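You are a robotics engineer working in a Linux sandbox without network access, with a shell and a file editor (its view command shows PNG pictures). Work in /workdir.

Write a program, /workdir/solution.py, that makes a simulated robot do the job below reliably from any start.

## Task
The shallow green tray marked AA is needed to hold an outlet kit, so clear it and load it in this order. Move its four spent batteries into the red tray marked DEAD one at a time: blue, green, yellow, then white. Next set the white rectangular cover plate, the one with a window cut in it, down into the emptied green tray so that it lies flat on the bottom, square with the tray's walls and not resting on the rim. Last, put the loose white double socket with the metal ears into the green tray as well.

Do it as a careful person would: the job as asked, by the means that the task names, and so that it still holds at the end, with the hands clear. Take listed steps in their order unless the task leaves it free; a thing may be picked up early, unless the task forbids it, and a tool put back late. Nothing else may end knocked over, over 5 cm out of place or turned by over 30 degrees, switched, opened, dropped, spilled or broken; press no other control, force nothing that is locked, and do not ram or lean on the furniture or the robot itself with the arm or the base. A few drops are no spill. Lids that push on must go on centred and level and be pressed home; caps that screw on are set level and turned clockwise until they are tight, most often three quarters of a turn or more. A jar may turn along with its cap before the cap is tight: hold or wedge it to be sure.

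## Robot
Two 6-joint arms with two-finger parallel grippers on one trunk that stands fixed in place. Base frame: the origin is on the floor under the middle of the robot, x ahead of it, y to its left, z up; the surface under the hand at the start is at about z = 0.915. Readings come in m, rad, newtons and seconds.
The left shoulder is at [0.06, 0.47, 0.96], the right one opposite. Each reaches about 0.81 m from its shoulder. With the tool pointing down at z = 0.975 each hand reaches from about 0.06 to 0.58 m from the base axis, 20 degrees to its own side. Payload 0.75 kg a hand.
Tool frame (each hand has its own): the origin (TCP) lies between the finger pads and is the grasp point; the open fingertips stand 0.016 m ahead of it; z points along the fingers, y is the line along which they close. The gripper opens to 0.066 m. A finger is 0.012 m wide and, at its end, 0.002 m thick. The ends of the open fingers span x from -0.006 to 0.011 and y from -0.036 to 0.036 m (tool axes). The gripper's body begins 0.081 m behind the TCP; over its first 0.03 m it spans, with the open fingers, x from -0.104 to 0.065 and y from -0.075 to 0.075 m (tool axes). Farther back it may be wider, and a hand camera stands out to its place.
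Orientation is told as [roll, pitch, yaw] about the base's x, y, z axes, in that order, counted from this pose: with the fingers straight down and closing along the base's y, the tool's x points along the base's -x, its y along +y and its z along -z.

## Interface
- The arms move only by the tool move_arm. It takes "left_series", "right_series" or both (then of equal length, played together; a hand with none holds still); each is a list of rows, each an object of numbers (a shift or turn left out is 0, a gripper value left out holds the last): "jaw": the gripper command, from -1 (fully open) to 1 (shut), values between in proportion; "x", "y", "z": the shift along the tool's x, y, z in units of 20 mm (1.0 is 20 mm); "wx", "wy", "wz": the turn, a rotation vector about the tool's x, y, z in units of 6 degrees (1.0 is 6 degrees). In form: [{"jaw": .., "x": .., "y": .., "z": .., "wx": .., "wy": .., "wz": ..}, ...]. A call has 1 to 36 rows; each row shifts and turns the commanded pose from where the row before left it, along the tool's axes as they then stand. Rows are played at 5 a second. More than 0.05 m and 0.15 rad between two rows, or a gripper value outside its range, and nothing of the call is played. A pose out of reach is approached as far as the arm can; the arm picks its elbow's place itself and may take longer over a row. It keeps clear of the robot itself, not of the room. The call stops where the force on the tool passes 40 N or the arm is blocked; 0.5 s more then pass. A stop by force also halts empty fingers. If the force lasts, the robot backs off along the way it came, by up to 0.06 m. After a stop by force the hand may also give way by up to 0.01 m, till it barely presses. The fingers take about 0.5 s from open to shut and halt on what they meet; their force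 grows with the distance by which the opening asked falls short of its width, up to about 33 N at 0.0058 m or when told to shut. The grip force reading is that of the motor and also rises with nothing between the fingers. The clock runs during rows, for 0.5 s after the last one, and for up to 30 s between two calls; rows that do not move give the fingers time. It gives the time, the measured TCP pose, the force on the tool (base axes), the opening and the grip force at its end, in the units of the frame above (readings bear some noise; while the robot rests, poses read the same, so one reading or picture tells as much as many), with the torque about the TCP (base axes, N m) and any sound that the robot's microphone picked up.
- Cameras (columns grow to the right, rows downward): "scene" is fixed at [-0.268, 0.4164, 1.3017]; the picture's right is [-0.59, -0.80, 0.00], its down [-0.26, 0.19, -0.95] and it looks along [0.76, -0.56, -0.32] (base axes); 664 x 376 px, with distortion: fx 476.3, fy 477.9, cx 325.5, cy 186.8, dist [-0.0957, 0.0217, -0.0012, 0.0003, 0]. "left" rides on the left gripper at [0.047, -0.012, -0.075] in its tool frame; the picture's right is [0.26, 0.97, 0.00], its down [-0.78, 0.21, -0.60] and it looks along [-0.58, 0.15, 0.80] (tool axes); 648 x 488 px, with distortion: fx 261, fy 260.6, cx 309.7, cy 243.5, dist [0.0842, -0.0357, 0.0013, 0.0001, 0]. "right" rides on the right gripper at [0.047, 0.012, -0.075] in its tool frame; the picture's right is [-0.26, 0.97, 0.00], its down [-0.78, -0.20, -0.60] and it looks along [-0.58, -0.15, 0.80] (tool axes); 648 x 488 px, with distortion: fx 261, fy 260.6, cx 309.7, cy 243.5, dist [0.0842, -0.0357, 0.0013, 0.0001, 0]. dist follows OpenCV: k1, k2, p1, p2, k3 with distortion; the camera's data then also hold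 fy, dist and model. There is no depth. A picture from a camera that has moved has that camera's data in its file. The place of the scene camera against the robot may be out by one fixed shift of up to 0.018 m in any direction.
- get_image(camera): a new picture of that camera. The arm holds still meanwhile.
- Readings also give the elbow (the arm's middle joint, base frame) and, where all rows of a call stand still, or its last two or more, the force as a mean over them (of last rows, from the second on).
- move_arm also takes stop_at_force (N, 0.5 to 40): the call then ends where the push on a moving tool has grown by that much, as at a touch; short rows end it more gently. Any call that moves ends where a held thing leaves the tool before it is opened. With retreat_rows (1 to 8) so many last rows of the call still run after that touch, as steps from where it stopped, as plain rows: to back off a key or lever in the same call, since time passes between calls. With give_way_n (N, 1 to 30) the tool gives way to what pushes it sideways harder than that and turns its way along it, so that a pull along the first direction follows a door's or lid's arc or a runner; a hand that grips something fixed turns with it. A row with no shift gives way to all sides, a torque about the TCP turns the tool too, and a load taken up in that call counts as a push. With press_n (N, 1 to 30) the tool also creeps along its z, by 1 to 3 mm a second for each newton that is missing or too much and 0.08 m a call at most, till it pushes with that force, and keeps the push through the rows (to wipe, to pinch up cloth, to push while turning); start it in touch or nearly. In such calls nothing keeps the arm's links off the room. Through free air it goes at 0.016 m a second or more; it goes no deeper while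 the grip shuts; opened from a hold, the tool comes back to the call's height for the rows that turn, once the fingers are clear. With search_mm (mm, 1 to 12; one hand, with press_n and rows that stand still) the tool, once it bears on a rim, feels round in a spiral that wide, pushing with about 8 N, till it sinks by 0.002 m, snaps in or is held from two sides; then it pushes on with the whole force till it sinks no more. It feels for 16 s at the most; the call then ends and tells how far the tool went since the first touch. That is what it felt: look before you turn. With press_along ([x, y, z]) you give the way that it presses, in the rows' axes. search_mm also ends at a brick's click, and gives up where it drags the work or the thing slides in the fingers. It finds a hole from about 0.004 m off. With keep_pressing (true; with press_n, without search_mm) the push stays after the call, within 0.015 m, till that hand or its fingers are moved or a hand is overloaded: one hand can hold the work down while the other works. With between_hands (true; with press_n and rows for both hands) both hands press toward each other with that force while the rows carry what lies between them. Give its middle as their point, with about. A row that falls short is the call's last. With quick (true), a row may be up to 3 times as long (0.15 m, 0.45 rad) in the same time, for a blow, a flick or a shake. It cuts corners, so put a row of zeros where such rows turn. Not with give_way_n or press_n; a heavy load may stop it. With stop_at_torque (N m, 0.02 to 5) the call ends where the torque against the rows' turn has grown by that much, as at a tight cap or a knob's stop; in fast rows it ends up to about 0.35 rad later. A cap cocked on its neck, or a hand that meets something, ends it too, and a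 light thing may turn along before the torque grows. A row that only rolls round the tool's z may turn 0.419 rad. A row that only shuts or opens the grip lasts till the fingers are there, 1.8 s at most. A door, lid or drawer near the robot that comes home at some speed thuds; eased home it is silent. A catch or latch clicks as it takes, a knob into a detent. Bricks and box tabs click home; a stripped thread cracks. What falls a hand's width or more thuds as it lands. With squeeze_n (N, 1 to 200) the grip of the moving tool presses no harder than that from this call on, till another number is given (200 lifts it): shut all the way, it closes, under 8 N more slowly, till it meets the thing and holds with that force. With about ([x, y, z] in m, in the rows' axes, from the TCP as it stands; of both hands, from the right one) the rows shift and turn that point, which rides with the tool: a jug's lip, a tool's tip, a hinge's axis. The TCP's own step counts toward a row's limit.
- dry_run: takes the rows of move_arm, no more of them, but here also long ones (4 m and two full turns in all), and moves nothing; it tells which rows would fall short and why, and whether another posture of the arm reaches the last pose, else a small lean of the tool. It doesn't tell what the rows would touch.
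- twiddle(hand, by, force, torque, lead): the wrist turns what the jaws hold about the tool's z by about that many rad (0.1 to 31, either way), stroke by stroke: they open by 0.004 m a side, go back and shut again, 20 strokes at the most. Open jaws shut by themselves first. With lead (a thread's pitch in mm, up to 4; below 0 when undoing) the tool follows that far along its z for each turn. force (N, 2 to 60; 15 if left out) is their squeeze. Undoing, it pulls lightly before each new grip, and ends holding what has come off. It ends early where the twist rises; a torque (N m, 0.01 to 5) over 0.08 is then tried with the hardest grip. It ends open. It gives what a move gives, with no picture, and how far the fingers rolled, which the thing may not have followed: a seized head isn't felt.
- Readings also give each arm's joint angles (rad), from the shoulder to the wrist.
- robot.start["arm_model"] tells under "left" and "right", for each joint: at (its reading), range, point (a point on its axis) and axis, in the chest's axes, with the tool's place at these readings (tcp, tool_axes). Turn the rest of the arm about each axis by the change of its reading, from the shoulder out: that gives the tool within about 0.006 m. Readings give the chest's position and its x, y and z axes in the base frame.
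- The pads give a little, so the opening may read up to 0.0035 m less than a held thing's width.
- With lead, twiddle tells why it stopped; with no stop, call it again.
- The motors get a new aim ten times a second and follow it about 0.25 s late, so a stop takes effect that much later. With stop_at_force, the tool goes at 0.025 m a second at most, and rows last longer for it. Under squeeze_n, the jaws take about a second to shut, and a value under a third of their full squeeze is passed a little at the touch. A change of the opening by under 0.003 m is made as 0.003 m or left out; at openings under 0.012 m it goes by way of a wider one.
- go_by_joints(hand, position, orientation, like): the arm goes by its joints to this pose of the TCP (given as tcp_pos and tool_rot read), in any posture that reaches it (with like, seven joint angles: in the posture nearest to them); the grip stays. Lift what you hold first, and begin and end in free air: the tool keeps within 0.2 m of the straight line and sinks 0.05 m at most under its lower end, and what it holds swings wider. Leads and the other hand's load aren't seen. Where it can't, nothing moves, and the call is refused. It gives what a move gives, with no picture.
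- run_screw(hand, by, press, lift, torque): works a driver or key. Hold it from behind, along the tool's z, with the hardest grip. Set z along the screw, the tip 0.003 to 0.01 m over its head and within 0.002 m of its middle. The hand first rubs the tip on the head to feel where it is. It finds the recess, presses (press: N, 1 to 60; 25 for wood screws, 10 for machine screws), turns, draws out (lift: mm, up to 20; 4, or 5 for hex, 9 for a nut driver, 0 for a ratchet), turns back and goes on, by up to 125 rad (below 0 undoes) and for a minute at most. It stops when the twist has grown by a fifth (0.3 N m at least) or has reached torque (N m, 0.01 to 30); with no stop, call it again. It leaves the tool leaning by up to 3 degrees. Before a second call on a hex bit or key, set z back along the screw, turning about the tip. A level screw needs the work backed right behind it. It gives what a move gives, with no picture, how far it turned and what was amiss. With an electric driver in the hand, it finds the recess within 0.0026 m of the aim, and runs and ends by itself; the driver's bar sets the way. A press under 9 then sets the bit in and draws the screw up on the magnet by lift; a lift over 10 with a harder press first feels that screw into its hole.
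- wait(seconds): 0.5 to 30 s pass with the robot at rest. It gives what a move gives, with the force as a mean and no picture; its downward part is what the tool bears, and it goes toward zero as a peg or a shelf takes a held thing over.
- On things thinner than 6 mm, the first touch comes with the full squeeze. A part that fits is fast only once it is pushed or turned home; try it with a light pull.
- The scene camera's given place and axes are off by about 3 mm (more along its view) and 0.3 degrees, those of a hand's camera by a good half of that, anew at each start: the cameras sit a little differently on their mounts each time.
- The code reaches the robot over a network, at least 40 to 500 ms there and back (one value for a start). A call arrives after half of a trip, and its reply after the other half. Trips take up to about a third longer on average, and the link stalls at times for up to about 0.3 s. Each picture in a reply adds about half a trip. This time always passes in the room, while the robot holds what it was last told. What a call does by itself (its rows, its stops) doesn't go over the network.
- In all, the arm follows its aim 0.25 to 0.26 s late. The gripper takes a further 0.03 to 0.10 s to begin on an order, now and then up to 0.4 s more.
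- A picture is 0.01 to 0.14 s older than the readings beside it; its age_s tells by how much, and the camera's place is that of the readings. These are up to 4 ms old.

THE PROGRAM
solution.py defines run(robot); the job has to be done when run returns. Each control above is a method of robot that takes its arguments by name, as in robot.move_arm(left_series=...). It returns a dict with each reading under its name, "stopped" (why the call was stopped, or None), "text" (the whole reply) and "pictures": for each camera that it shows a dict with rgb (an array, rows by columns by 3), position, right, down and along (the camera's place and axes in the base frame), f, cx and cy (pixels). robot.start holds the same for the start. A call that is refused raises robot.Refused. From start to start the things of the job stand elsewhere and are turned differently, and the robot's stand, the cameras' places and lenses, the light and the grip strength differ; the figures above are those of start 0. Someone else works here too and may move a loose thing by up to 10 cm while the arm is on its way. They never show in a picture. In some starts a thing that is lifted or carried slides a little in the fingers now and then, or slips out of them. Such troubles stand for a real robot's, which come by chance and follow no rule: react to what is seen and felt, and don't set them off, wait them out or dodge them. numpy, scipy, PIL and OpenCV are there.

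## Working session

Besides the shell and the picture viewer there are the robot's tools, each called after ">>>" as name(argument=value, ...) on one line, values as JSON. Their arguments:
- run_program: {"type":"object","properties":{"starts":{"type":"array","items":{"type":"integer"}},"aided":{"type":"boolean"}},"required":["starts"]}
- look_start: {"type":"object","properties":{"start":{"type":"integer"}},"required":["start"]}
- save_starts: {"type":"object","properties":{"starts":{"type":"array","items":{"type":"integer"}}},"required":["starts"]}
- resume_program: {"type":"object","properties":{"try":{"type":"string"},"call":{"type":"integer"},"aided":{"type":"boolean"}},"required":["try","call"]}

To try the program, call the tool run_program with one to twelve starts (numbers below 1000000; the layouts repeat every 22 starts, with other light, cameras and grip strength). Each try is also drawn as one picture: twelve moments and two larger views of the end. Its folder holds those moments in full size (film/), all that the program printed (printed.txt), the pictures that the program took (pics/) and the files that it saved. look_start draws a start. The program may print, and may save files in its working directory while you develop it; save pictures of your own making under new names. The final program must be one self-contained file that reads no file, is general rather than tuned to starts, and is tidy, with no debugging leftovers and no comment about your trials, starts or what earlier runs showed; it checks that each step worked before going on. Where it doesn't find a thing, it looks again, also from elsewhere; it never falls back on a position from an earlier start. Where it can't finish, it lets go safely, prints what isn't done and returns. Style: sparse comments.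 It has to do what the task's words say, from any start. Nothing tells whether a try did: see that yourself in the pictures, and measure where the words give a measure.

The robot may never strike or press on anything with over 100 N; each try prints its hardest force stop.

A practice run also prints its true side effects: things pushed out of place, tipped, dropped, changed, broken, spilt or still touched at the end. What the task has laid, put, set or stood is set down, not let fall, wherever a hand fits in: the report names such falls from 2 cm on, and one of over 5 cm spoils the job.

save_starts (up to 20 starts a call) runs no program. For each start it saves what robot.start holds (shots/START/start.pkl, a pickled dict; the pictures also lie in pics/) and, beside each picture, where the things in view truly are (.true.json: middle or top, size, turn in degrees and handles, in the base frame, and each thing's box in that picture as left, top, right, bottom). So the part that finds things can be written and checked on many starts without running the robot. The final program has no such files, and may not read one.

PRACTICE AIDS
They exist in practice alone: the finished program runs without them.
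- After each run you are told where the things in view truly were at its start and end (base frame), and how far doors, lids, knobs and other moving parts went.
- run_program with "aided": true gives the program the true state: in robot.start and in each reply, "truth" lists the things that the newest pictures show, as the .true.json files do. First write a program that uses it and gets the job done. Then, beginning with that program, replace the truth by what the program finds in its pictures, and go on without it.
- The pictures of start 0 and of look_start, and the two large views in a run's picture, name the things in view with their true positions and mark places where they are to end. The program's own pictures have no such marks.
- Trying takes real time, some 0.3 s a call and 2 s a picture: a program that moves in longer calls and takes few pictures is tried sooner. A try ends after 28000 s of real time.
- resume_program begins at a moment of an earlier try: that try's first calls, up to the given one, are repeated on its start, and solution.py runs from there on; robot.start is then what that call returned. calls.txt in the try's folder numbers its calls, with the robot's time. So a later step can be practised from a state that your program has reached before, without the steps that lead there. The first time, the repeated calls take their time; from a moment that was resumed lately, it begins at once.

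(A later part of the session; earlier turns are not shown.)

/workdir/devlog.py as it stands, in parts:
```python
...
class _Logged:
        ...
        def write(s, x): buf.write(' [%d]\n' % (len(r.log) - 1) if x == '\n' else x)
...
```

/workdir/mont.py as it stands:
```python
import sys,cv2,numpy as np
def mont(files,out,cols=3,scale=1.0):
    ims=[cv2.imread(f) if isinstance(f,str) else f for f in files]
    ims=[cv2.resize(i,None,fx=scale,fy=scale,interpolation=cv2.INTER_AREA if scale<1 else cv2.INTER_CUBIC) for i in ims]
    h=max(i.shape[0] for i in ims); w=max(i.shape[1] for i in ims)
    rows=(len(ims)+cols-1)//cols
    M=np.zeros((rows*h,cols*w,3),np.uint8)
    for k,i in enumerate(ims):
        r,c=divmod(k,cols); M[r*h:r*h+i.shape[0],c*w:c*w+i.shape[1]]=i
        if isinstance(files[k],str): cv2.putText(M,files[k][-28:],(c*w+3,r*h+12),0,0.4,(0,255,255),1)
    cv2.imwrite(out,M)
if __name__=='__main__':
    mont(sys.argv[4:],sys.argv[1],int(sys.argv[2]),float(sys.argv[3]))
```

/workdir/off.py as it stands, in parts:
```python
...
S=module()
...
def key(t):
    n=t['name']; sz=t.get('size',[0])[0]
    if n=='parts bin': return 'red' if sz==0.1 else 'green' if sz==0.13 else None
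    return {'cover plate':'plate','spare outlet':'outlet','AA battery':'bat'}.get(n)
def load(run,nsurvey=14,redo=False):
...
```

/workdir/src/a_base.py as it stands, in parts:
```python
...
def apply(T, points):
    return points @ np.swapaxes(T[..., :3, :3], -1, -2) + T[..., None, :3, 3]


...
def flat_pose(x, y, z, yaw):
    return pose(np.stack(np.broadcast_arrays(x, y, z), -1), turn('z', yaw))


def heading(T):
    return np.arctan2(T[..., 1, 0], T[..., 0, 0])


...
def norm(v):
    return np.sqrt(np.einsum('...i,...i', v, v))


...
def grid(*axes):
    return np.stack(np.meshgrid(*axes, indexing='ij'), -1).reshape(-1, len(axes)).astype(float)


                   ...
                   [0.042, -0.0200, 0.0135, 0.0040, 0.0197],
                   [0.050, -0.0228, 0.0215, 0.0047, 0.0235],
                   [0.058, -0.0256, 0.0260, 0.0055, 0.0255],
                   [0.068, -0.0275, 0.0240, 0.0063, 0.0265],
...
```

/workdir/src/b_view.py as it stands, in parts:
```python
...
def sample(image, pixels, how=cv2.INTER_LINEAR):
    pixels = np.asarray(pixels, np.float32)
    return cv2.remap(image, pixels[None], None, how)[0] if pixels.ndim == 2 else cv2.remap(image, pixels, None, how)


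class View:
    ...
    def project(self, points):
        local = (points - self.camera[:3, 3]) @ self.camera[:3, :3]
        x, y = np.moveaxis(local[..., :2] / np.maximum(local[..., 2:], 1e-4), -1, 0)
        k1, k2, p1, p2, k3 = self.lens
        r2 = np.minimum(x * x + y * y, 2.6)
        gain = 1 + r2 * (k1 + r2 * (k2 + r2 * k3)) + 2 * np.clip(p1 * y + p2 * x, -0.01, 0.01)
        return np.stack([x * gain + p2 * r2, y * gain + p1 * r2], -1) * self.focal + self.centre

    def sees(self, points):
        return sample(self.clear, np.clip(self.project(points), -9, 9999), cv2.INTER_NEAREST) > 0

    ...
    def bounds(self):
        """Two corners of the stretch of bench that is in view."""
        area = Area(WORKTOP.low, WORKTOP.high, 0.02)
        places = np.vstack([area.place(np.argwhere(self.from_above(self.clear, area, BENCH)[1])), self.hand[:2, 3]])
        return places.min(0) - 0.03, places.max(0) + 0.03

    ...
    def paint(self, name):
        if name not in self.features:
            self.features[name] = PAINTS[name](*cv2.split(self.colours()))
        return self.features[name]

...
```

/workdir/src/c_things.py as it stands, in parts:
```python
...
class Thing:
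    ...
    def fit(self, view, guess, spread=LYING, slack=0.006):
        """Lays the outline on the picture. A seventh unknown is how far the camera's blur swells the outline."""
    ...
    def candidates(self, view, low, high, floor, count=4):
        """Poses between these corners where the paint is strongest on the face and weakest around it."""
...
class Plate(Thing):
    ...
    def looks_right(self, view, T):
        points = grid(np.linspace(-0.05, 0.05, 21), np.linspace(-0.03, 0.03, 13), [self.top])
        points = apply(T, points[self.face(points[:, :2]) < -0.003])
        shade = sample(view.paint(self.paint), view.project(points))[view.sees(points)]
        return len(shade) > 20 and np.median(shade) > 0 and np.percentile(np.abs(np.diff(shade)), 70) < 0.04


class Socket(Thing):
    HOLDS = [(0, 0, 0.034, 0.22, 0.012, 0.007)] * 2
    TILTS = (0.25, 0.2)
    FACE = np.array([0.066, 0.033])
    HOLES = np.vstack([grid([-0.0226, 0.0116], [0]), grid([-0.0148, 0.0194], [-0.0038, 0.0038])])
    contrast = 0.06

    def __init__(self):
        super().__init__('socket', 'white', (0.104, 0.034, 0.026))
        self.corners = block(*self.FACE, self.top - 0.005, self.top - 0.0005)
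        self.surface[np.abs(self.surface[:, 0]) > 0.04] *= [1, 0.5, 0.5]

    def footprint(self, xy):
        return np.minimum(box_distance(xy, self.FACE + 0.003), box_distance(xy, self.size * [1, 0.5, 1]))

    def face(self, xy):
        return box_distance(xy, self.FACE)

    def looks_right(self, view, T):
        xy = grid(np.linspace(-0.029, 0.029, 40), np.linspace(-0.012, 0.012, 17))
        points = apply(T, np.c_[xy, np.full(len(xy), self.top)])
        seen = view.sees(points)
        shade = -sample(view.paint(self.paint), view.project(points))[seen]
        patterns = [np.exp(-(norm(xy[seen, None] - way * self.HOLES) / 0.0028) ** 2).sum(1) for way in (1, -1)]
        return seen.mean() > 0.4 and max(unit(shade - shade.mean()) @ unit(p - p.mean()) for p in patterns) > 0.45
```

```bash
cd /workdir && cat src/f_job.py devlog.py off.py o.sh pic.py build.sh
```

```text
# ---------------------------------------------------------------- the job

class Job:
    # For the left hand, mirrored for the right: x, y, height over the bench, yaw and lean in degrees.
    SURVEY = [(0.27, 0.14, 0.20, 0, 0), (0.39, 0.10, 0.18, -10, 0), (0.40, -0.03, 0.12, -50, 28),
              (0.40, 0.15, 0.12, -110, 0), (0.45, 0.28, 0.18, 0, 0), (0.36, 0.25, 0.14, 60, 0), (0.28, 0.44, 0.21, 0, 0)]

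    def __init__(self, robot):
        self.arms = [Arm(robot, 'left'), Arm(robot, 'right')]
        self.scene = Scene()
        self.arm = None  # the one at work; the other waits at the last pose of the survey
        self.load = None
        self.open_views = {}

    def survey_pose(self, index):
        x, y, height, yaw, lean = self.SURVEY[index]
        position = np.array([x, y * self.arm.side, BENCH + height])
        leaning = from_rotvec(np.radians(lean) * unit(np.cross(position - self.arm.shoulder, UP)))
        return pose(position, leaning @ turn('z', np.radians(yaw * self.arm.side)) @ DOWN)

    def survey(self):
        """Pictures the bench with both hands, to calibrate the arms and to see what lies where."""
        inner, outer = sorted(self.arms, key=lambda arm: abs(arm.pose[1, 3]))
        self.arm = outer
        self.go(self.survey_pose(-1))
        views, order = [], list(range(len(self.SURVEY)))
        for self.arm, indices in ((inner, order), (outer, order[::-1])):
            for index in indices:
                self.go(self.survey_pose(index), jaw=OPEN)
                views.append(View(self.arm))
            fit_mount(self.arm, views[-len(indices):])
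            self.open_views[self.arm] = views[-1]
        misfit = calibrate(self.arms, views)
        print('#calibration', misfit)
        if misfit > 1:
            raise Setback('the arms could not be calibrated')
        self.scene.add_free(bare_bench(views))
        for thing in self.scene.things[:4]:
            found = [s for view in views for s in self.scene.sightings(thing, None, view, False) if s.score > 0.3]
            if found:
                self.scene.put(thing, max(found, key=lambda sighting: sighting.score).pose)
        for thing in self.scene.things[:4]:
            if thing.pose is None:
                self.locate(thing)

    # moving

    def check_load(self):
        if self.load and self.arm.width < self.load.width - 0.006:
            thing, T = self.load.thing, self.arm.pose @ inv(self.load.grip)
            thing.pose = flat_pose(*T[:2, 3], self.scene.floor(thing, self.scene.tray_under(T)) + thing.top, heading(T))
            self.load = None
            raise Setback(f'the {thing.name} is not in the fingers')

    def go(self, goal, step=0.025, jaw=None):
        for _ in range(3):
            stopped = self.arm.travel(goal, step=min(step, 0.016) if self.load else step, jaw=jaw)
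            self.check_load()
            if not stopped:
                return
            step /= 2
        raise Setback('the arm was stopped: ' + stopped)

    def fly(self, goal, jaw=None):
        goal = self.arm.within_reach(goal)
        rise, over = plan_route(self.scene, self.arm, goal, max(self.arm.width, jaw or 0), self.load)
        if rise[2, 3] > self.arm.pose[2, 3] + 0.002:
            self.go(rise, 0.01)
        self.go(over, jaw=jaw)
        if over[2, 3] > goal[2, 3] + 0.002:
            self.go(goal, 0.01)

    def use(self, arm):
        if self.arm not in (arm, None):
            self.fly(self.survey_pose(-1), OPEN)
        self.arm = arm

    def lower(self, goal, press):
        """Eases the hand down to the goal and a little past it. Returns how far above the goal it stays."""
        near = shifted(goal, 0.005 * UP)
        self.arm.move(near, step=0.005)
        print('#near', ((self.arm.pose - near)[:3, 3] * 1000).round(1))
        self.arm.settle(near, 0.0012, 0.004, 2)
        for _ in range(3):
            stopped = self.arm.move(shifted(goal, -press * UP), step=0.003)
            above = (self.arm.pose - goal)[2, 3]
            print('#lower', round(press * 1000, 1), ((self.arm.pose - goal)[:3, 3] * 1000).round(1), np.degrees(to_rotvec(self.arm.pose[:3, :3] @ goal[:3, :3].T)).round(1))
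            if stopped or above < 0.001:
                break
            press += min(above, 0.003)
        return above

    # looking

    def look(self):
        """A new picture. What the hand holds is measured in it, and then left out of it."""
        view = View(self.arm).locate()
        if self.load:
            thing, grip, _ = self.load
            sighting = max((thing.fit(view, view.hand @ inv(grip), HELD * scale, 0.004 * scale) for scale in (1, 3)),
                           key=lambda sighting: round(sighting.fit, 1))
            D = grip @ inv(view.hand) @ sighting.pose
            print('#held', round(sighting.seen, 2), round(sighting.fit, 2), (D[:3, 3] * 1000).round(1), np.degrees(to_rotvec(D[:3, :3])).round(1))
            if sighting.seen > 0.15 and sighting.fit > 0.7:
                self.load = self.load._replace(grip=inv(sighting.pose) @ view.hand)
        return self.past_load(view)

    def past_load(self, view):
        if not self.load:
            return view
        return view.only(~view.cover(apply(view.hand @ inv(self.load.grip), self.load.thing.surface), 4))

    def look_at(self, place, size, like=None):
        options = []
        for arm in [self.arm] if self.load else self.arms:
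            view = copy.copy(self.open_views[arm])
            view.width = arm.width if self.load else OPEN
            cost, hand = plan_view(self.scene, self.past_load(view.locate()), place, size,
                                   arm.pose if like is None else like, self.load)
            options.append((cost + 1.2 * (arm is not self.arm), arm, hand))
        _, arm, hand = min(options, key=lambda option: option[0])
        print('#view', arm.name, [round(o[0], 1) for o in options], hand[:3, 3].round(3))
        self.use(arm)
        self.fly(hand, None if self.load else OPEN)
        return self.look()

    def spot_in(self, view, thing):
        """Looks for a thing in a view, after bringing the trays up to date, and then also its neighbours."""
        def shows(other):
            return (other is not thing and other.pose is not None and not (self.load and other is self.load.thing)
                    and norm((view.camera - other.pose)[:3, 3]) < 0.3 and view.sees(apply(other.pose, other.surface)).mean() > 0.7)

        scene = self.scene
        for tray in filter(shows, scene.trays):
            scene.find(tray, view)
        sighting = scene.find(thing, view)
        for other in scene.steps:
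            if shows(other):
                scene.find(other, view, [scene.tray_under(other.pose)])
            elif other in scene.batteries and other.pose is None and shows(scene.green):
                scene.find(other, view, [scene.green])
        return sighting

    def locate(self, thing, like=None):
        """Gets a close look at a thing: where it was last seen, else round about, else all over the bench."""
        def closer_look():
            home = self.scene.green if thing.pose is None else self.scene.tray_under(thing.pose) or thing
            for _ in range(2):
                expected = home.pose
                sighting = self.spot_in(self.look_at(expected, home.size, like), thing)
                if norm((home.pose - expected)[:2, 3]) < 0.02:
                    break
            return sighting

        if (thing.pose is not None or thing in self.scene.batteries) and closer_look():
            return
        last = (self.arm.pose if thing.pose is None else thing.pose)[:2, 3]
        places = grid([0.28, 0.39, 0.5], np.arange(-0.45, 0.5, 0.15))
        places = np.vstack([last + grid([-0.05, 0.05], [-0.06, 0.06]), places[np.argsort(norm(places - last))]])
        for x, y in places[:7] if self.load else places:
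            if self.spot_in(self.look_at(pose((x, y, BENCH)), np.array([0.12, 0.14, 0]), like), thing) and closer_look():
                return
        raise Setback(f'the {thing.name} is nowhere to be seen')

    # handling

    def pick(self, thing, plan):
        grip, width, opening, _ = (values[0] for values in thing.grasp(plan.grasp))
        print('#pick', thing.name, plan.arm.name, round(plan.cost, 1), 'w', width, round(opening, 4), 'lean', round(np.degrees(slant(thing.pose @ grip))), plan.grasp.round(2))
        back = pose((0, 0, -0.03))
        self.use(plan.arm)
        self.fly(thing.pose @ grip @ back, opening)
        if not self.scene.follow(thing, self.look()):
            raise Setback(f'the {thing.name} has moved')
        hand = thing.pose @ grip
        self.arm.settle(hand @ pose((0, 0, -0.006 - min(thing.size[2], 0.02))))
        if self.lower(hand, 0.002 if thing is self.scene.plate else 0) > 0.004:
            self.go(hand @ back, 0.006)
            raise Setback(f'the fingers did not get round the {thing.name}')
        self.arm.set_jaw(0, squeeze_n=25)
        print('#closed', self.arm.width, ((self.arm.pose - hand)[:3, 3] * 1000).round(1))
        if not -0.005 < self.arm.width - width < 0.004:
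            self.arm.set_jaw(opening)
            self.go(hand @ back, 0.006)
            raise Setback(f'the fingers missed the {thing.name}')
        self.load = Load(thing, inv(thing.pose) @ self.arm.pose, width)
        self.load.grip[:3, 3] -= grip[:3, 1] * (grip[:3, 1] @ (self.load.grip - grip)[:3, 3])  # the jaws centre it

    def place(self, goal, choice=None):
        scene, thing = self.scene, self.load.thing
        if isinstance(goal, Tray):
            self.locate(goal, spot(scene, thing, goal, choice)[0][0] @ self.load.grip)
        lying = plan_release(scene, self.arm, self.load, goal, choice)
        tray = scene.tray_under(lying)
        print('#place', tray and tray.name, lying[:3, 3].round(4), round(np.degrees(heading(lying)), 1), 'lean', round(np.degrees(slant(lying @ self.load.grip))))
        rim = BENCH + (tray.size[2] if tray else 0.02)
        entry = (rim + 0.01 - apply(lying, thing.surface)[:, 2].min()) * UP
        if tray:
            entry[:2] = np.clip((tray.pose - lying)[:2, 3], -0.003, 0.003)
        self.fly(shifted(lying, entry) @ self.load.grip)
        view = self.look()
        if tray:
            before = tray.pose
            if not scene.follow(tray, view):
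                raise Setback(f'the {tray.name} has moved')
            lying = tray.pose @ inv(before) @ lying
        hand = lying @ self.load.grip
        self.arm.settle(shifted(hand, entry))
        self.check_load()
        if self.lower(hand, 0.001) > (0.016 if thing in scene.batteries else 0.008):
            self.go(shifted(hand, entry), 0.006)
            raise Setback(f'the {thing.name} would not go down')
        self.arm.set_jaw(self.load.width + 0.006)
        self.load = None
        thing.pose = flat_pose(*lying[:2, 3], scene.floor(thing, tray) + thing.top, heading(lying))
        self.go(self.arm.pose @ pose((0, 0, -0.03)), 0.006)

    def carry_out(self, thing, tray):
        plan = None
        for attempt in range(12):
            try:
                if not self.load:
                    self.locate(thing)
                    if self.scene.lies_in(thing, tray):
                        return
                    plan = plan_step(self.scene, self.arms, thing, tray)
                    self.pick(thing, plan)
                self.place(plan.goal, plan.spot)
            except Setback as trouble:
                print(f'Trying again: {trouble}.')
        raise Setback(f'the {thing.name} could not be put into the {tray.name}')

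    def finish(self):
        if self.load:
            self.place(None)
        self.use(None)


def run(robot):
    job = Job(robot)
    steps = list(job.scene.steps.items())
    try:
        job.survey()
        while steps:
            job.carry_out(*steps[0])
            steps.pop(0)
        print('All done.')
    except (Setback, robot.Refused) as trouble:
        print(f'Giving up: {trouble}.')
        print('Not done: ' + ', '.join(f'{thing.name} into the {tray.name}' for thing, tray in steps) + '.')
    try:
        job.finish()
    except (Setback, robot.Refused) as trouble:
        print(f'The hand is not clear: {trouble}.')


# ---- development logger (never part of the final program)
import pickle as _pickle, time as _time
class _Logged:
    def __init__(self, robot):
        self._r = robot; self.start = robot.start; self.Refused = robot.Refused; self.log = [('start', None, robot.start)]
    def __getattr__(self, name):
        def call(**kw):
            try: out = getattr(self._r, name)(**kw)
            except self.Refused as e:
                self.log.append((name, kw, {'refused': str(e)})); print('REFUSED', name, e); raise
            self.log.append((name, kw, out))
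            if out.get('stopped'): print('STOPPED', out['stopped'][:70])
            return out
        return call
_run = run
def run(robot):
    import sys, io
    r = _Logged(robot); t = _time.time(); old = sys.stdout; buf = io.StringIO()
    class Tee:
        def write(s, x): buf.write(' [%d]\n' % (len(r.log) - 1) if x == '\n' else x)
        def flush(s): pass
    sys.stdout = Tee(); globals()['_R'] = r
    try: _run(r)
    finally:
        sys.stdout = old
        _pickle.dump(r.log, open('log.pkl', 'wb')); open('out.txt', 'w').write(buf.getvalue())
        print('\n'.join(l for l in buf.getvalue().split('\n') if l and not l.startswith('#'))[-900:])
        print('real %.0f s, cpu %.0f s' % (_time.time() - t, _time.process_time()))
"""Offline replay of logged runs."""
import pickle,os,glob,sys,types,numpy as np,cv2
from mont import mont
def module(parts=None):
    m=types.ModuleType('sol')
    for f in parts or sorted(glob.glob('/workdir/src/*.py')):
        exec(compile(open(f).read(),f,'exec'),m.__dict__)
    return m
S=module()
class Stub:
    class Refused(Exception): pass
    def get_image(s,camera): return s.next
def key(t):
    n=t['name']; sz=t.get('size',[0])[0]
    if n=='parts bin': return 'red' if sz==0.1 else 'green' if sz==0.13 else None
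    return {'cover plate':'plate','spare outlet':'outlet','AA battery':'bat'}.get(n)
def load(run,nsurvey=14,redo=False):
    log=pickle.load(open(f'/workdir/runs/{run}/log.pkl','rb'))
    r=Stub(); r.start=log[0][2]
    arms=[S.Arm(r,'left'),S.Arm(r,'right')]; views=[]
    for i,(k,a,o) in enumerate(log):
        if 'left_tcp_pos' in o:
            for arm in arms: arm.take(o)
        if k=='get_image' and a['camera']!='scene':
            r.next=o; v=S.View(arms[a['camera']=='right']); v.truth=o.get('truth',[]); v.call=i; views.append(v)
    f=f'/workdir/runs/{run}/cal.pkl'
    if os.path.exists(f) and not redo:
        for arm,c in zip(arms,pickle.load(open(f,'rb'))): arm.mount,arm.mount_shift,arm.calibration=c
    else:
        for arm in arms: S.fit_mount(arm,[v for v in views[:nsurvey] if v.arm is arm])
        print('cal',S.calibrate(arms,views[:nsurvey]))
        pickle.dump([(a.mount,a.mount_shift,a.calibration) for a in arms],open(f,'wb'))
    for v in views: v.locate()
    return arms,views,log
def bgr(v,s=1):
    im=np.ascontiguousarray(v.rgb[...,::-1].clip(0,255).astype(np.uint8))
    return cv2.resize(im,None,fx=s,fy=s,interpolation=cv2.INTER_CUBIC) if s!=1 else im
def line(im,v,X,col,s=1):
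    u=v.project(X); z=((X-v.camera[:3,3])@v.camera[:3,2])
    for i in range(len(u)-1):
        if z[i]>0.02 and z[i+1]>0.02 and np.abs(u[i:i+2]).max()<2000: cv2.line(im,tuple(np.round(((u[i]+.5)*s-.5)*16).astype(int)),tuple(np.round(((u[i+1]+.5)*s-.5)*16).astype(int)),col,1,cv2.LINE_AA,4)
def dots(im,u,col,s=1,r=1):
    for p in u:
        if np.abs(p).max()<2000: cv2.circle(im,tuple(np.round(((p+.5)*s-.5)*16).astype(int)),int(r*16),col,-1,cv2.LINE_AA,4)
def truth_overlay(v,s=1):
    from dev import rectpts
    im=bgr(v,s)
    for t in v.truth:
        if key(t) and 'centre' in t:
            c=np.array(t['centre'])
            for z in (c[2]-t['size'][2]/2,c[2]+t['size'][2]/2): line(im,v,rectpts(c,t['size'],t['yaw'],z),(255,0,255),s)
    return im
def show_fit(v,th,T,size=(420,320),feat=False,label=''):
    pts,d,w=th.outline(v,T); f=v.paint(th.paint)
    found,n,fall=v.edges(f,pts,d,w,2); u=v.project(pts)
    lo,hi=np.clip(u.min(0),0,[648,488]),np.clip(u.max(0),0,[648,488]); c=(lo+hi)/2; s=min(size[0]/(hi-lo+24)[0],size[1]/(hi-lo+24)[1])
    M=np.array([[s,0,size[0]/2-s*c[0]],[0,s,size[1]/2-s*c[1]]])
    src=bgr(v) if not feat else cv2.cvtColor(((f-f.min())/np.ptp(f)*255).astype(np.uint8),8)
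    im=cv2.warpAffine(src,M,size,flags=cv2.INTER_CUBIC)
    ok=(fall>th.contrast)&(S.norm(found-u)<1.3)
    uu=u*s+M[:,2]
    dots(im,uu[ok],(255,255,0),1,1.2); dots(im,uu[~ok],(255,0,255),1,1.2)
    cv2.putText(im,label,(3,12),0,.45,(0,255,255),1)
    return im
#!/bin/sh
# o.sh run from to
sed 's/np.float64//g; s/array//g; s/[()]//g; s/  */ /g' runs/$1/out.txt | awk -F'[][]' -v a=${2:-0} -v b=${3:-99999} '{n=$(NF-1)} n+0>=a && n+0<=b'
from off import *
ims=[];D={}
for a in sys.argv[2:]:
    if '_' in a: log=pickle.load(open(f'runs/{a}/log.pkl','rb')); continue
    p=list(log[int(a)][2]['pictures'].values())[0]; im=np.ascontiguousarray(np.asarray(p['rgb'])[...,::-1]); cv2.putText(im,a,(5,480),0,.9,(0,255,255),2); ims.append(im)
mont(ims,'v/a.png',min(len(ims),3),float(sys.argv[1]))
#!/bin/sh
cd /workdir && cat src/*.py devlog.py > solution.py && python3 -m py_compile solution.py && wc -l solution.py
```

View /workdir/start0/pics/000_scene.png

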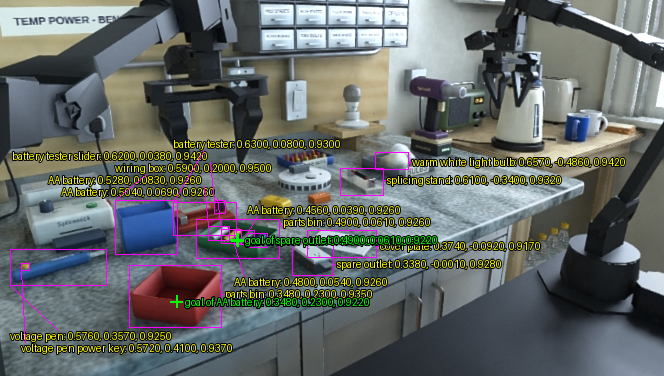

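```bash
cd /workdir && cat t8.py t14.py t13.py; ./o.sh 009_start0 0 175 | cut -c1-150 | tail -90
```

```text
from off import *
import time
RUNS=sys.argv[1:] or ['008_start3','008_start8','008_start4','008_start21','007_start2']
things={'green':S.Tray('g','green',(.13,.09,.022)),'red':S.Tray('r','red',(.1,.09,.04)),'plate':S.Plate(),'outlet':S.Socket()}
R=[]
for r in RUNS:
    arms,views,log=load(r)
    for vi,v in enumerate(views):
        for n,th in things.items():
            g=[t for t in v.truth if key(t)==n]
            Tt=S.flat_pose(*g[0]['centre'],np.radians(g[0]['yaw']+(90 if n in('outlet','plate') else 0))) if g else None
            vis=v.sees(th.outline(v,Tt)[0]).mean() if g else 0
            got=False
            for k,T in enumerate(th.candidates(v,(.15,-.55),(.65,.55),S.BENCH)):
                f=th.fit(v,T,slack=.008); T,seen,q=f.pose,f.seen,f.fit
                e=(T-Tt)[:2,3]*1000 if g else np.array([999,999]); dy=(np.degrees(S.heading(T)-S.heading(Tt))+90)%180-90 if g else 99
                ok=S.norm(e)<9 and abs(dy)<8; got|=ok
                R.append((r,vi,n,k,ok,seen,q,e,dy,S.norm((v.camera-T)[:3,3]),T))
            if vis>.7 and not got: print('miss',r,vi,n,round(vis,2),S.norm((v.camera-Tt)[:3,3]).round(2))
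pickle.dump(R,open('v/R.pkl','wb'))
for n in things:
    tp=[x for x in R if x[2]==n and x[4] and x[5]>.5]; fp=[x for x in R if x[2]==n and not x[4] and x[5]>.5]
    print(n,'tp',len(tp),np.percentile([x[6] for x in tp],[0,5,10,25,50]).round(2),'rank',np.bincount([x[3] for x in tp]),'err',np.percentile([S.norm(x[7]) for x in tp],[50,90,100]).round(1),np.percentile([abs(x[8]) for x in tp],[50,90,100]).round(1))
    for x in sorted(fp,key=lambda x:-x[6])[:5]: print('   fp',x[0],x[1],x[3],round(x[5],2),round(x[6],2),x[7].round(),round(x[8]),x[9].round(2))
    for x in sorted(tp,key=lambda x:x[6])[:4]: print('   tp',x[0],x[1],x[3],round(x[5],2),round(x[6],2),x[7].round(),round(x[8]),x[9].round(2))

for n in things:
    d=[]
    for r in RUNS:
        e=np.array([x[7] for x in R if x[0]==r and x[2]==n and x[4] and x[5]>.7 and x[6]>.7 and x[9]<.26])
        if len(e)>1: d+=list(S.norm(e-e.mean(0)))
    print(n,'consistency',np.percentile(d,[50,90,100]).round(2))
from off import *
ims=[]
for r,calls in (('009_start0',(37,45,154,135)),('009_start5',(71,246))):
    arms,views,log=load(r)
    for c in calls:
        v=[v for v in views if v.call==c][0]
        im=(255*(bgr(v)/255)**.6).astype(np.uint8); im[cv2.Canny(v.clear*255,10,100)>0]=(0,255,255)
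        for k,d in enumerate(S.FINGER[:,0]):
            for side in (1,-1):
                P=S.finger_section(d,v.width,side)[[0,1,3,2,0]]
                P=np.concatenate([np.linspace(P[i],P[i+1],8) for i in range(4)])
                line(im,v,S.apply(v.hand,P),[(0,0,255),(0,255,0),(255,0,0),(255,0,255),(255,255,0),(0,128,255),(255,255,255)][k])
        ims.append(im)
mont(ims,'v/a.png',3,.9)
from off import *
from lay import layout
import time,io,contextlib
np.set_printoptions(precision=2,suppress=True,linewidth=200)
def scene_for(s):
    L=layout(s); sc=S.Scene()
    r=Stub(); r.start=pickle.load(open(f'shots/{s}/start.pkl','rb')); arms=[S.Arm(r,'left'),S.Arm(r,'right')]
    P=S.WORKTOP.points(0)
    bt=[t for t in L['other'] if t['name']=='battery tester']; x0=bt[0]['centre'][0] if bt else .6
    free=(P[...,0]>x0-.36)&(P[...,0]<x0-.04)&(np.abs(P[...,1])<.5)
    for t in L['other']:
        if 'size' in t and 'centre' in t and len(t['size'])==3:
            free&=S.box_distance(S.apply(S.inv(S.flat_pose(*t['centre'],np.radians(t['yaw']))),P),t['size'])>0
    sc.add_free(free)
    f=lambda t,a=0:S.flat_pose(*t['centre'],np.radians(t['yaw']+a))
    sc.put(sc.green,f(L['green'])); sc.put(sc.red,f(L['red']))
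    for th,n in ((sc.plate,'plate'),(sc.socket,'outlet')):
        T=f(L[n],90); T[2,3]=S.BENCH+th.top; sc.put(th,T)
    for k,b in enumerate(sc.batteries): sc.put(b,sc.green.pose@S.flat_pose(-.042+.028*k,0,0,np.pi/2))
    return sc,arms
if __name__=='__main__':
  for s in map(int,sys.argv[1:]):
    sc,arms=scene_for(s)
    for th,tray in sc.steps.items():
        for k in range(3):
            t=time.time(); p=S.plan_step(sc,arms,th,tray)
            grip,w,o,_=th.grasp(p.grasp); T,_=S.spot(sc,th,p.goal,p.spot)
            g1=min(g[0] for g in sc.gaps(S.apply(th.pose@grip,S.hand_points(o))).values())
            G=sc.gaps(np.concatenate([S.apply(T@grip,S.hand_points(w+.003)),S.apply(T,th.surface)],1),[th])
            g2=G[tray][0]; g3=min(G[b][0] for b in sc.batteries if b in G)
            loc=S.inv(tray.pose)@T[0]
            print(s,th.name[:6],p.arm.name[0],'tray ' if p.goal is tray else 'RELAY','c%.1f'%p.cost,'w%.0f+%.0f'%(w[0]*1e3,(o-w)[0]*1e3),'lean %.0f/%.0f'%(np.degrees(S.slant(th.pose@grip[0])),np.degrees(S.slant((T@grip)[0]))),'gaps %.1f %.1f %.0f'%(g1*1e3,g2*1e3,g3*1e3),'at',(loc[:2,3]*1e3).round(),round(np.degrees(S.heading(loc))),'fall %.0f'%((T[0,2,3]-th.top-sc.floor(th,tray if p.goal is tray else None))*1e3),'%.0fs'%(time.time()-t))
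            sc.put(th,S.flat_pose(*T[0,:2,3],sc.floor(th,tray if p.goal is tray else None)+th.top,S.heading(T[0])))
            if p.goal is tray: break
#find green battery 1.0, 0.9, [0.3587, 0.2452, 0.926 ], 138.0, 0.0 [98]
#view left [2.9, 4.7] [0.445 0.037 0.995] [98]
#find green tray 0.92, 1.0, [0.49 , 0.0618, 0.926 ], 31.5, 0.0 [100]
#find white battery 1.0, 1.0, [0.5284, 0.084 , 0.926 ], 121.2, 0.0 [100]
#find socket 0.9, 0.89, [3.389e-01, 2.000e-04, 9.280e-01], -1.9, 0.0 [100]
#pick white battery left 9.3 w 0.014 0.0203 lean 25 [[-0.7 0.87 0.28 -0.75 -0.67 0.32]] [100]
#follow white battery 1.0 0.95 [-1. -0.3 0. ] [103]
#near [-0.1 -0.4 -0.8] [106]
#lower 0 [-0.3 -0.6 -1. ] [ 0. -0.2 -0.1] [107]
#closed 0.0126 [-0.3 -0.6 -1.3] [108]
#view left [8.0] [0.364 0.184 0.975] [108]
#held 0.55 0.76 [-0.1 1.6 -1. ] [-0.6 -2.4 -3.3] [111]
#find red tray 0.56, 1.0, [0.3478, 0.2304, 0.935 ], 41.6, 0.0 [111]
#find blue battery 0.69, 0.99, [0.3316, 0.2208, 0.926 ], 125.9, 0.0 [111]
#find green battery 0.78, 0.97, [0.359, 0.246, 0.926], 137.7, 0.0 [111]
#find yellow battery 1.0, 0.99, [0.3496, 0.2241, 0.926 ], 124.9, 0.0 [111]
#place red tray [0.3604 0.2303 0.9373] 131.2 lean 2 [111]
#held 0.56 0.86 [ 0.1 -1.4 0.7] [0.6 0.9 4.4] [113]
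#follow red tray 0.51 1.0 [-0.7 0.4 0. ] [113]
#near [-0.1 -0.2 -0.7] [115]
#lower 1.0 [-0.7 -0.2 -2.5] [ 0.2 -0.2 -0.1] [116]
#view left [2.1, 5.6] [0.355 0.214 1.039] [118]
#find red tray 1.0, 1.0, [0.348 , 0.2305, 0.935 ], 41.7, 0.0 [121]
#find white battery 1.0, 0.97, [0.3599, 0.2319, 0.926 ], 131.7, 0.0 [121]
#find blue battery 1.0, 0.9, [0.3302, 0.2211, 0.926 ], 125.0, 0.0 [121]
#find green battery 1.0, 0.92, [0.3624, 0.2493, 0.926 ], 133.9, 0.0 [121]
#find yellow battery 1.0, 0.98, [0.348 , 0.2227, 0.926 ], 128.1, 0.0 [121]
#view right [3.1, 3.1] [ 0.372 -0.091 0.988] [121]
#find cover plate 1.0, 1.0, [ 0.3738, -0.091 , 0.9175], 28.0, 0.0 [124]
#pick cover plate right 6.4 w 0.0185 0.034 lean 35 [[-0.71 -0.99 -0.76 0.12 0.64 -0.46]] [124]
#follow cover plate 0.83 0.0 [ 0.4 -0.7 0. ] [127]
Trying again: the cover plate has moved. [127]
#view right [3.9, 2.1] [ 0.37 -0.095 0.988] [127]
#find cover plate 0.66, 1.0, [ 0.3781, -0.1772, 0.9175], 26.6, 0.0 [130]
#view right [4.8, 1.8] [ 0.367 -0.185 0.986] [130]
#find cover plate 1.0, 1.0, [ 0.3779, -0.1779, 0.9175], 26.7, 0.0 [132]
#pick cover plate right 6.4 w 0.0185 0.035 lean 33 [[-0.55 -0.3 -0.73 0.09 0.78 -0.74]] [132]
#follow cover plate 0.84 0.98 [-0.6 0. 0. ] [135]
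#near [-0.2 1.8 -0.7] [139]
#lower 2.0 [ 1.1 -0.2 0.5] [ 0.2 -0.5 -0.4] [141]
#closed 0.0175 [ 3.3 -2.6 0.6] [142]
#view right [11.2] [ 0.457 -0.041 1.006] [142]
#held 0.46 0.95 [ 2.4 -0.7 -0.6] [-0.7 -0.6 -1.2] [145]
#find green tray 0.8, 0.82, [0.4911, 0.0624, 0.926 ], 32.1, 0.0 [145]
#place green tray [0.4923 0.0605 0.9282] 32.1 lean 35 [145]
#held 0.47 0.0 [-0.3 0.3 0. ] [0.3 0.2 0.1] [147]
#follow green tray 0.23 1.0 [-0.3 0.3 0. ] [147]
#near [-0.4 -0.3 -1.4] [148]
#lower 1.0 [-0.6 0.3 -3.1] [-0.2 -0.3 0.5] [149]
#view right [4.2, 3.8] [0.473 0.015 1.013] [151]
#find green tray 0.92, 1.0, [0.4897, 0.0629, 0.926 ], 31.6, 0.0 [154]
#find cover plate None [154]
#view right [4.4, 3.0] [ 0.432 -0.034 1.025] [154]
#find green tray 0.81, 0.96, [0.4893, 0.0636, 0.926 ], 31.8, 0.0 [156]
#find cover plate None [156]
#view right [4.0, 3.3] [0.409 0.124 1.052] [156]
#find green tray 0.94, 1.0, [0.4899, 0.0628, 0.926 ], 31.5, 0.0 [158]
#find red tray 0.9, 1.0, [0.3471, 0.2315, 0.935 ], 42.1, 0.0 [158]
#find cover plate None [158]
#find blue battery 0.95, 0.97, [0.3296, 0.2227, 0.926 ], 125.8, 0.0 [158]
#find green battery 0.86, 0.89, [0.3629, 0.2503, 0.926 ], 134.4, 0.0 [158]
#find yellow battery 0.73, 1.0, [0.3469, 0.2249, 0.926 ], 127.2, 0.0 [158]
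#find white battery 0.7, 1.0, [0.3598, 0.2327, 0.926 ], 131.6, 0.0 [158]
#view right [4.6, 2.9] [0.519 0.032 1.059] [158]
#find cover plate None [160]
#view right [4.2, 3.7] [0.506 0.114 1.085] [160]
#find green tray 0.67, 0.99, [0.4901, 0.064 , 0.926 ], 31.4, 0.0 [163]
#find cover plate None [163]
#view right [4.3, 2.7] [0.485 0.022 1.034] [163]
#find green tray 0.92, 0.79, [0.489 , 0.0637, 0.926 ], 31.6, 0.0 [165]
#find cover plate None [165]
#view right [4.2, 3.7] [0.466 0.141 1.086] [165]
#find cover plate None [167]
#view right [4.2, 2.5] [0.381 0.044 1.033] [167]
#find cover plate None [169]
#view right [3.7, 3.0] [0.369 0.167 1.057] [169]
#find red tray 0.85, 1.0, [0.347 , 0.2317, 0.935 ], 41.8, 0.0 [171]
#find cover plate None [171]
#find blue battery 1.0, 0.98, [0.3297, 0.2228, 0.926 ], 125.6, 0.0 [171]
#find green battery 1.0, 0.78, [0.3594, 0.2545, 0.926 ], 134.1, 0.0 [171]
#find yellow battery 0.89, 1.0, [0.3458, 0.2266, 0.926 ], 127.9, 0.0 [171]
#find white battery 0.78, 0.99, [0.3594, 0.2336, 0.926 ], 132.0, 0.0 [171]
#view right [6.0, 2.4] [ 0.491 -0.114 1.032] [171]
#find green tray 1.0, 0.82, [0.4898, 0.0648, 0.926 ], 31.8, 0.0 [173]
#find cover plate None [173]
#find socket 1.0, 0.99, [0.3383, 0.0014, 0.928 ], -1.6, 0.0 [173]
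#view right [4.2, 2.5] [0.275 0.045 1.035] [173]
#find cover plate None [175]
#find socket 0.89, 0.99, [0.3372, 0.0022, 0.928 ], -2.0, 0.0 [175]
#view right [3.7, 2.7] [0.268 0.184 1.043] [175]
```

```bash
cd /workdir && export OMP_NUM_THREADS=1 && python3 pic.py 0.8 009_start0 135 145 147 154 156 173
```

```text
(no output)
```

View /workdir/v/a.png

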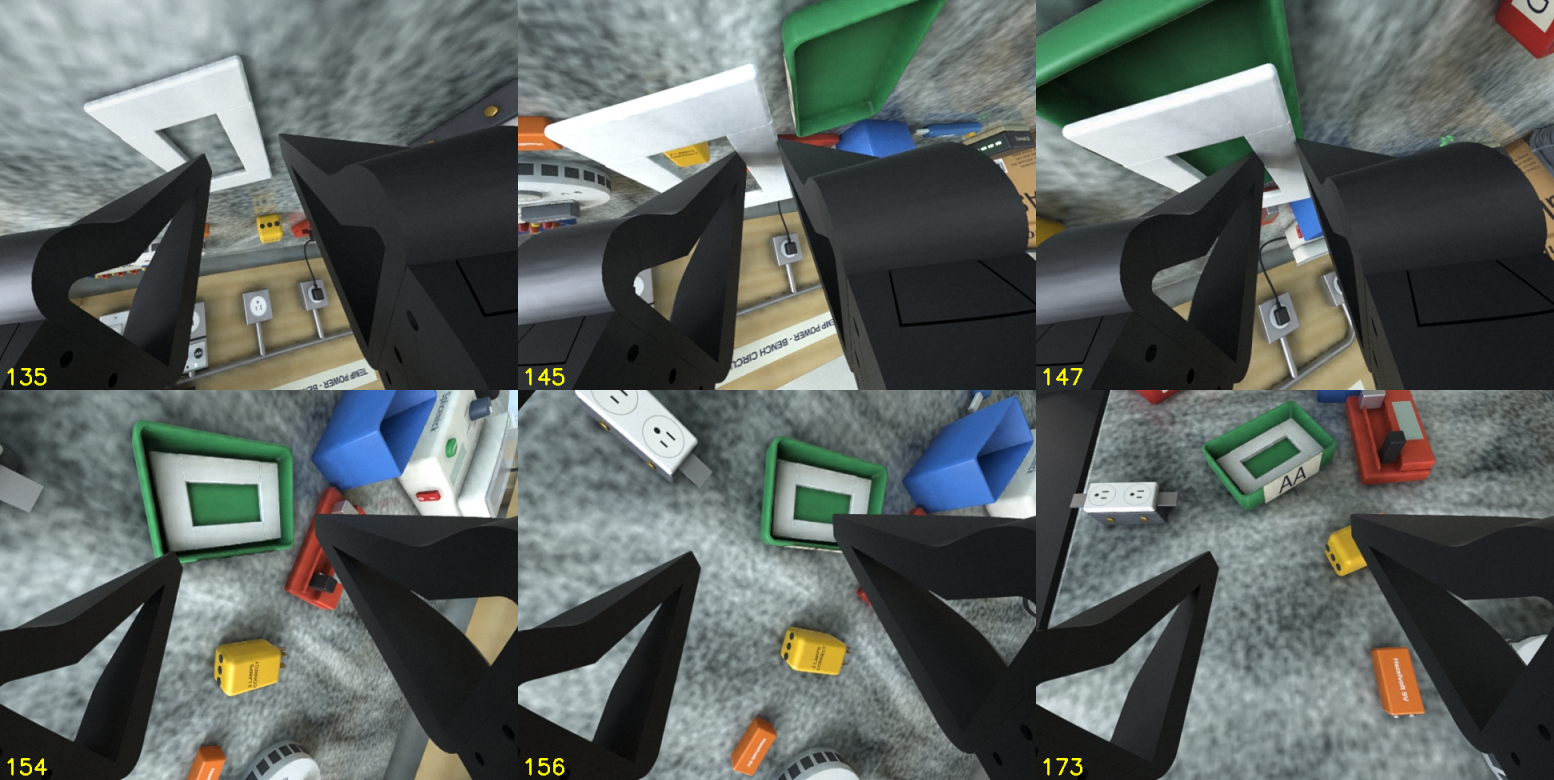

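```bash
cd /workdir && export OMP_NUM_THREADS=1 && python3 - <<'E'
import re
p='src/a_base.py'; s=open(p).read()
s=s.replace("[0.050, -0.0228, 0.0215,","[0.050, -0.0228, 0.0180,").replace("[0.058, -0.0256, 0.0260,","[0.058, -0.0256, 0.0225,")
open(p,'w').write(s)
p='src/c_things.py'; s=open(p).read()
old=s[s.index("        points = grid(np.linspace(-0.05, 0.05, 21)"):s.index("class Socket")]
new='''        """It is smooth, where the bench has a grain."""
        bars = np.vstack([grid([-0.028, -0.023, 0.023, 0.028], np.linspace(-0.05, 0.05, 21))[:, ::-1],
                          grid([-0.05, -0.041, 0.041, 0.05], np.linspace(-0.02, 0.02, 9))])
        points = apply(T, np.c_[bars, np.full(len(bars), self.top)])
        shade = sample(view.paint(self.paint), view.project(points))[view.sees(points)]
        self.dbg = (np.median(np.abs(np.diff(shade, 2))), np.median(shade)) if len(shade) > 20 else (9, 9)
        return len(shade) > 20 and np.median(np.abs(np.diff(shade, 2))) < 9


'''
s=s.replace(old,new); open(p,'w').write(s)
E
cat > t15.py <<'E'
from off import *
th=S.Plate(); R=[]
for r in sys.argv[1:]:
    arms,views,log=load(r)
    for v in views[:14]+views[14:110:2]:
        g=[t for t in v.truth if key(t)=='plate']
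        Tt=S.flat_pose(*g[0]['centre'],np.radians(g[0]['yaw']+90)) if g else None
        floor=S.BENCH+(0.004 if g and 0.92<g[0]['centre'][2]<0.923 else 0)
        for T in th.candidates(v,*v.bounds(),floor):
            f=th.fit(v,T,slack=.008)
            if f.seen<.5: continue
            ok=bool(g) and S.norm((f.pose-Tt)[:2,3])<.009 and abs((np.degrees(S.heading(f.pose)-S.heading(Tt))+90)%180-90)<8
            near=bool(g) and S.norm((f.pose-Tt)[:2,3])<.06
            R.append((ok,near,f.seen,f.fit,*th.dbg,r,v.call))
for name,sel in (('tp',[x for x in R if x[0]]),('fp',[x for x in R if not x[1] and x[3]>.45]),('near',[x for x in R if x[1] and not x[0] and x[3]>.45])):
    print(name,len(sel))
    for k,n in ((3,'fit'),(4,'rough'),(5,'shade')): print('  ',n,np.percentile([x[k] for x in sel],[0,5,25,50,75,95,100]).round(3))
for x in sorted([x for x in R if not x[0]],key=lambda x:-x[3])[:10]: print(x[1],np.round(x[2:6],3),x[6:])
E
python3 t15.py 009_start0 009_start5 008_start3 008_start4 008_start8 008_start21 007_start2 & python3 t14.py; wait
```

```text
tp 56
   fit [0.493 0.964 1.    1.    1.    1.    1.   ]
   rough [0.002 0.002 0.005 0.008 0.011 0.018 0.02 ]
   shade [0.463 0.504 0.597 0.649 0.682 0.741 0.794]
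fp 188
   fit [0.451 0.455 0.48  0.526 0.589 0.697 0.803]
   rough [0.013 0.037 0.073 0.089 0.11  0.153 0.325]
   shade [-0.431 -0.276  0.087  0.246  0.36   0.486  0.653]
near 29
   fit [0.451 0.455 0.478 0.514 0.573 0.667 0.735]
   rough [0.006 0.011 0.022 0.047 0.053 0.073 0.085]
   shade [0.18  0.245 0.332 0.427 0.537 0.684 0.785]
False [ 0.644  0.803  0.043 -0.431] ('008_start8', 5)
False [0.519 0.802 0.049 0.199] ('009_start0', 191)
False [0.703 0.795 0.106 0.306] ('009_start0', 31)
False [0.979 0.753 0.124 0.089] ('008_start4', 64)
False [ 0.505  0.75   0.084 -0.006] ('009_start0', 196)
False [0.558 0.736 0.034 0.24 ] ('008_start4', 21)
False [ 0.703  0.735  0.106 -0.305] ('009_start5', 23)
True [0.572 0.735 0.014 0.694] ('009_start5', 179)
False [0.547 0.731 0.079 0.005] ('009_start0', 257)
False [0.805 0.705 0.017 0.337] ('008_start3', 13)
```

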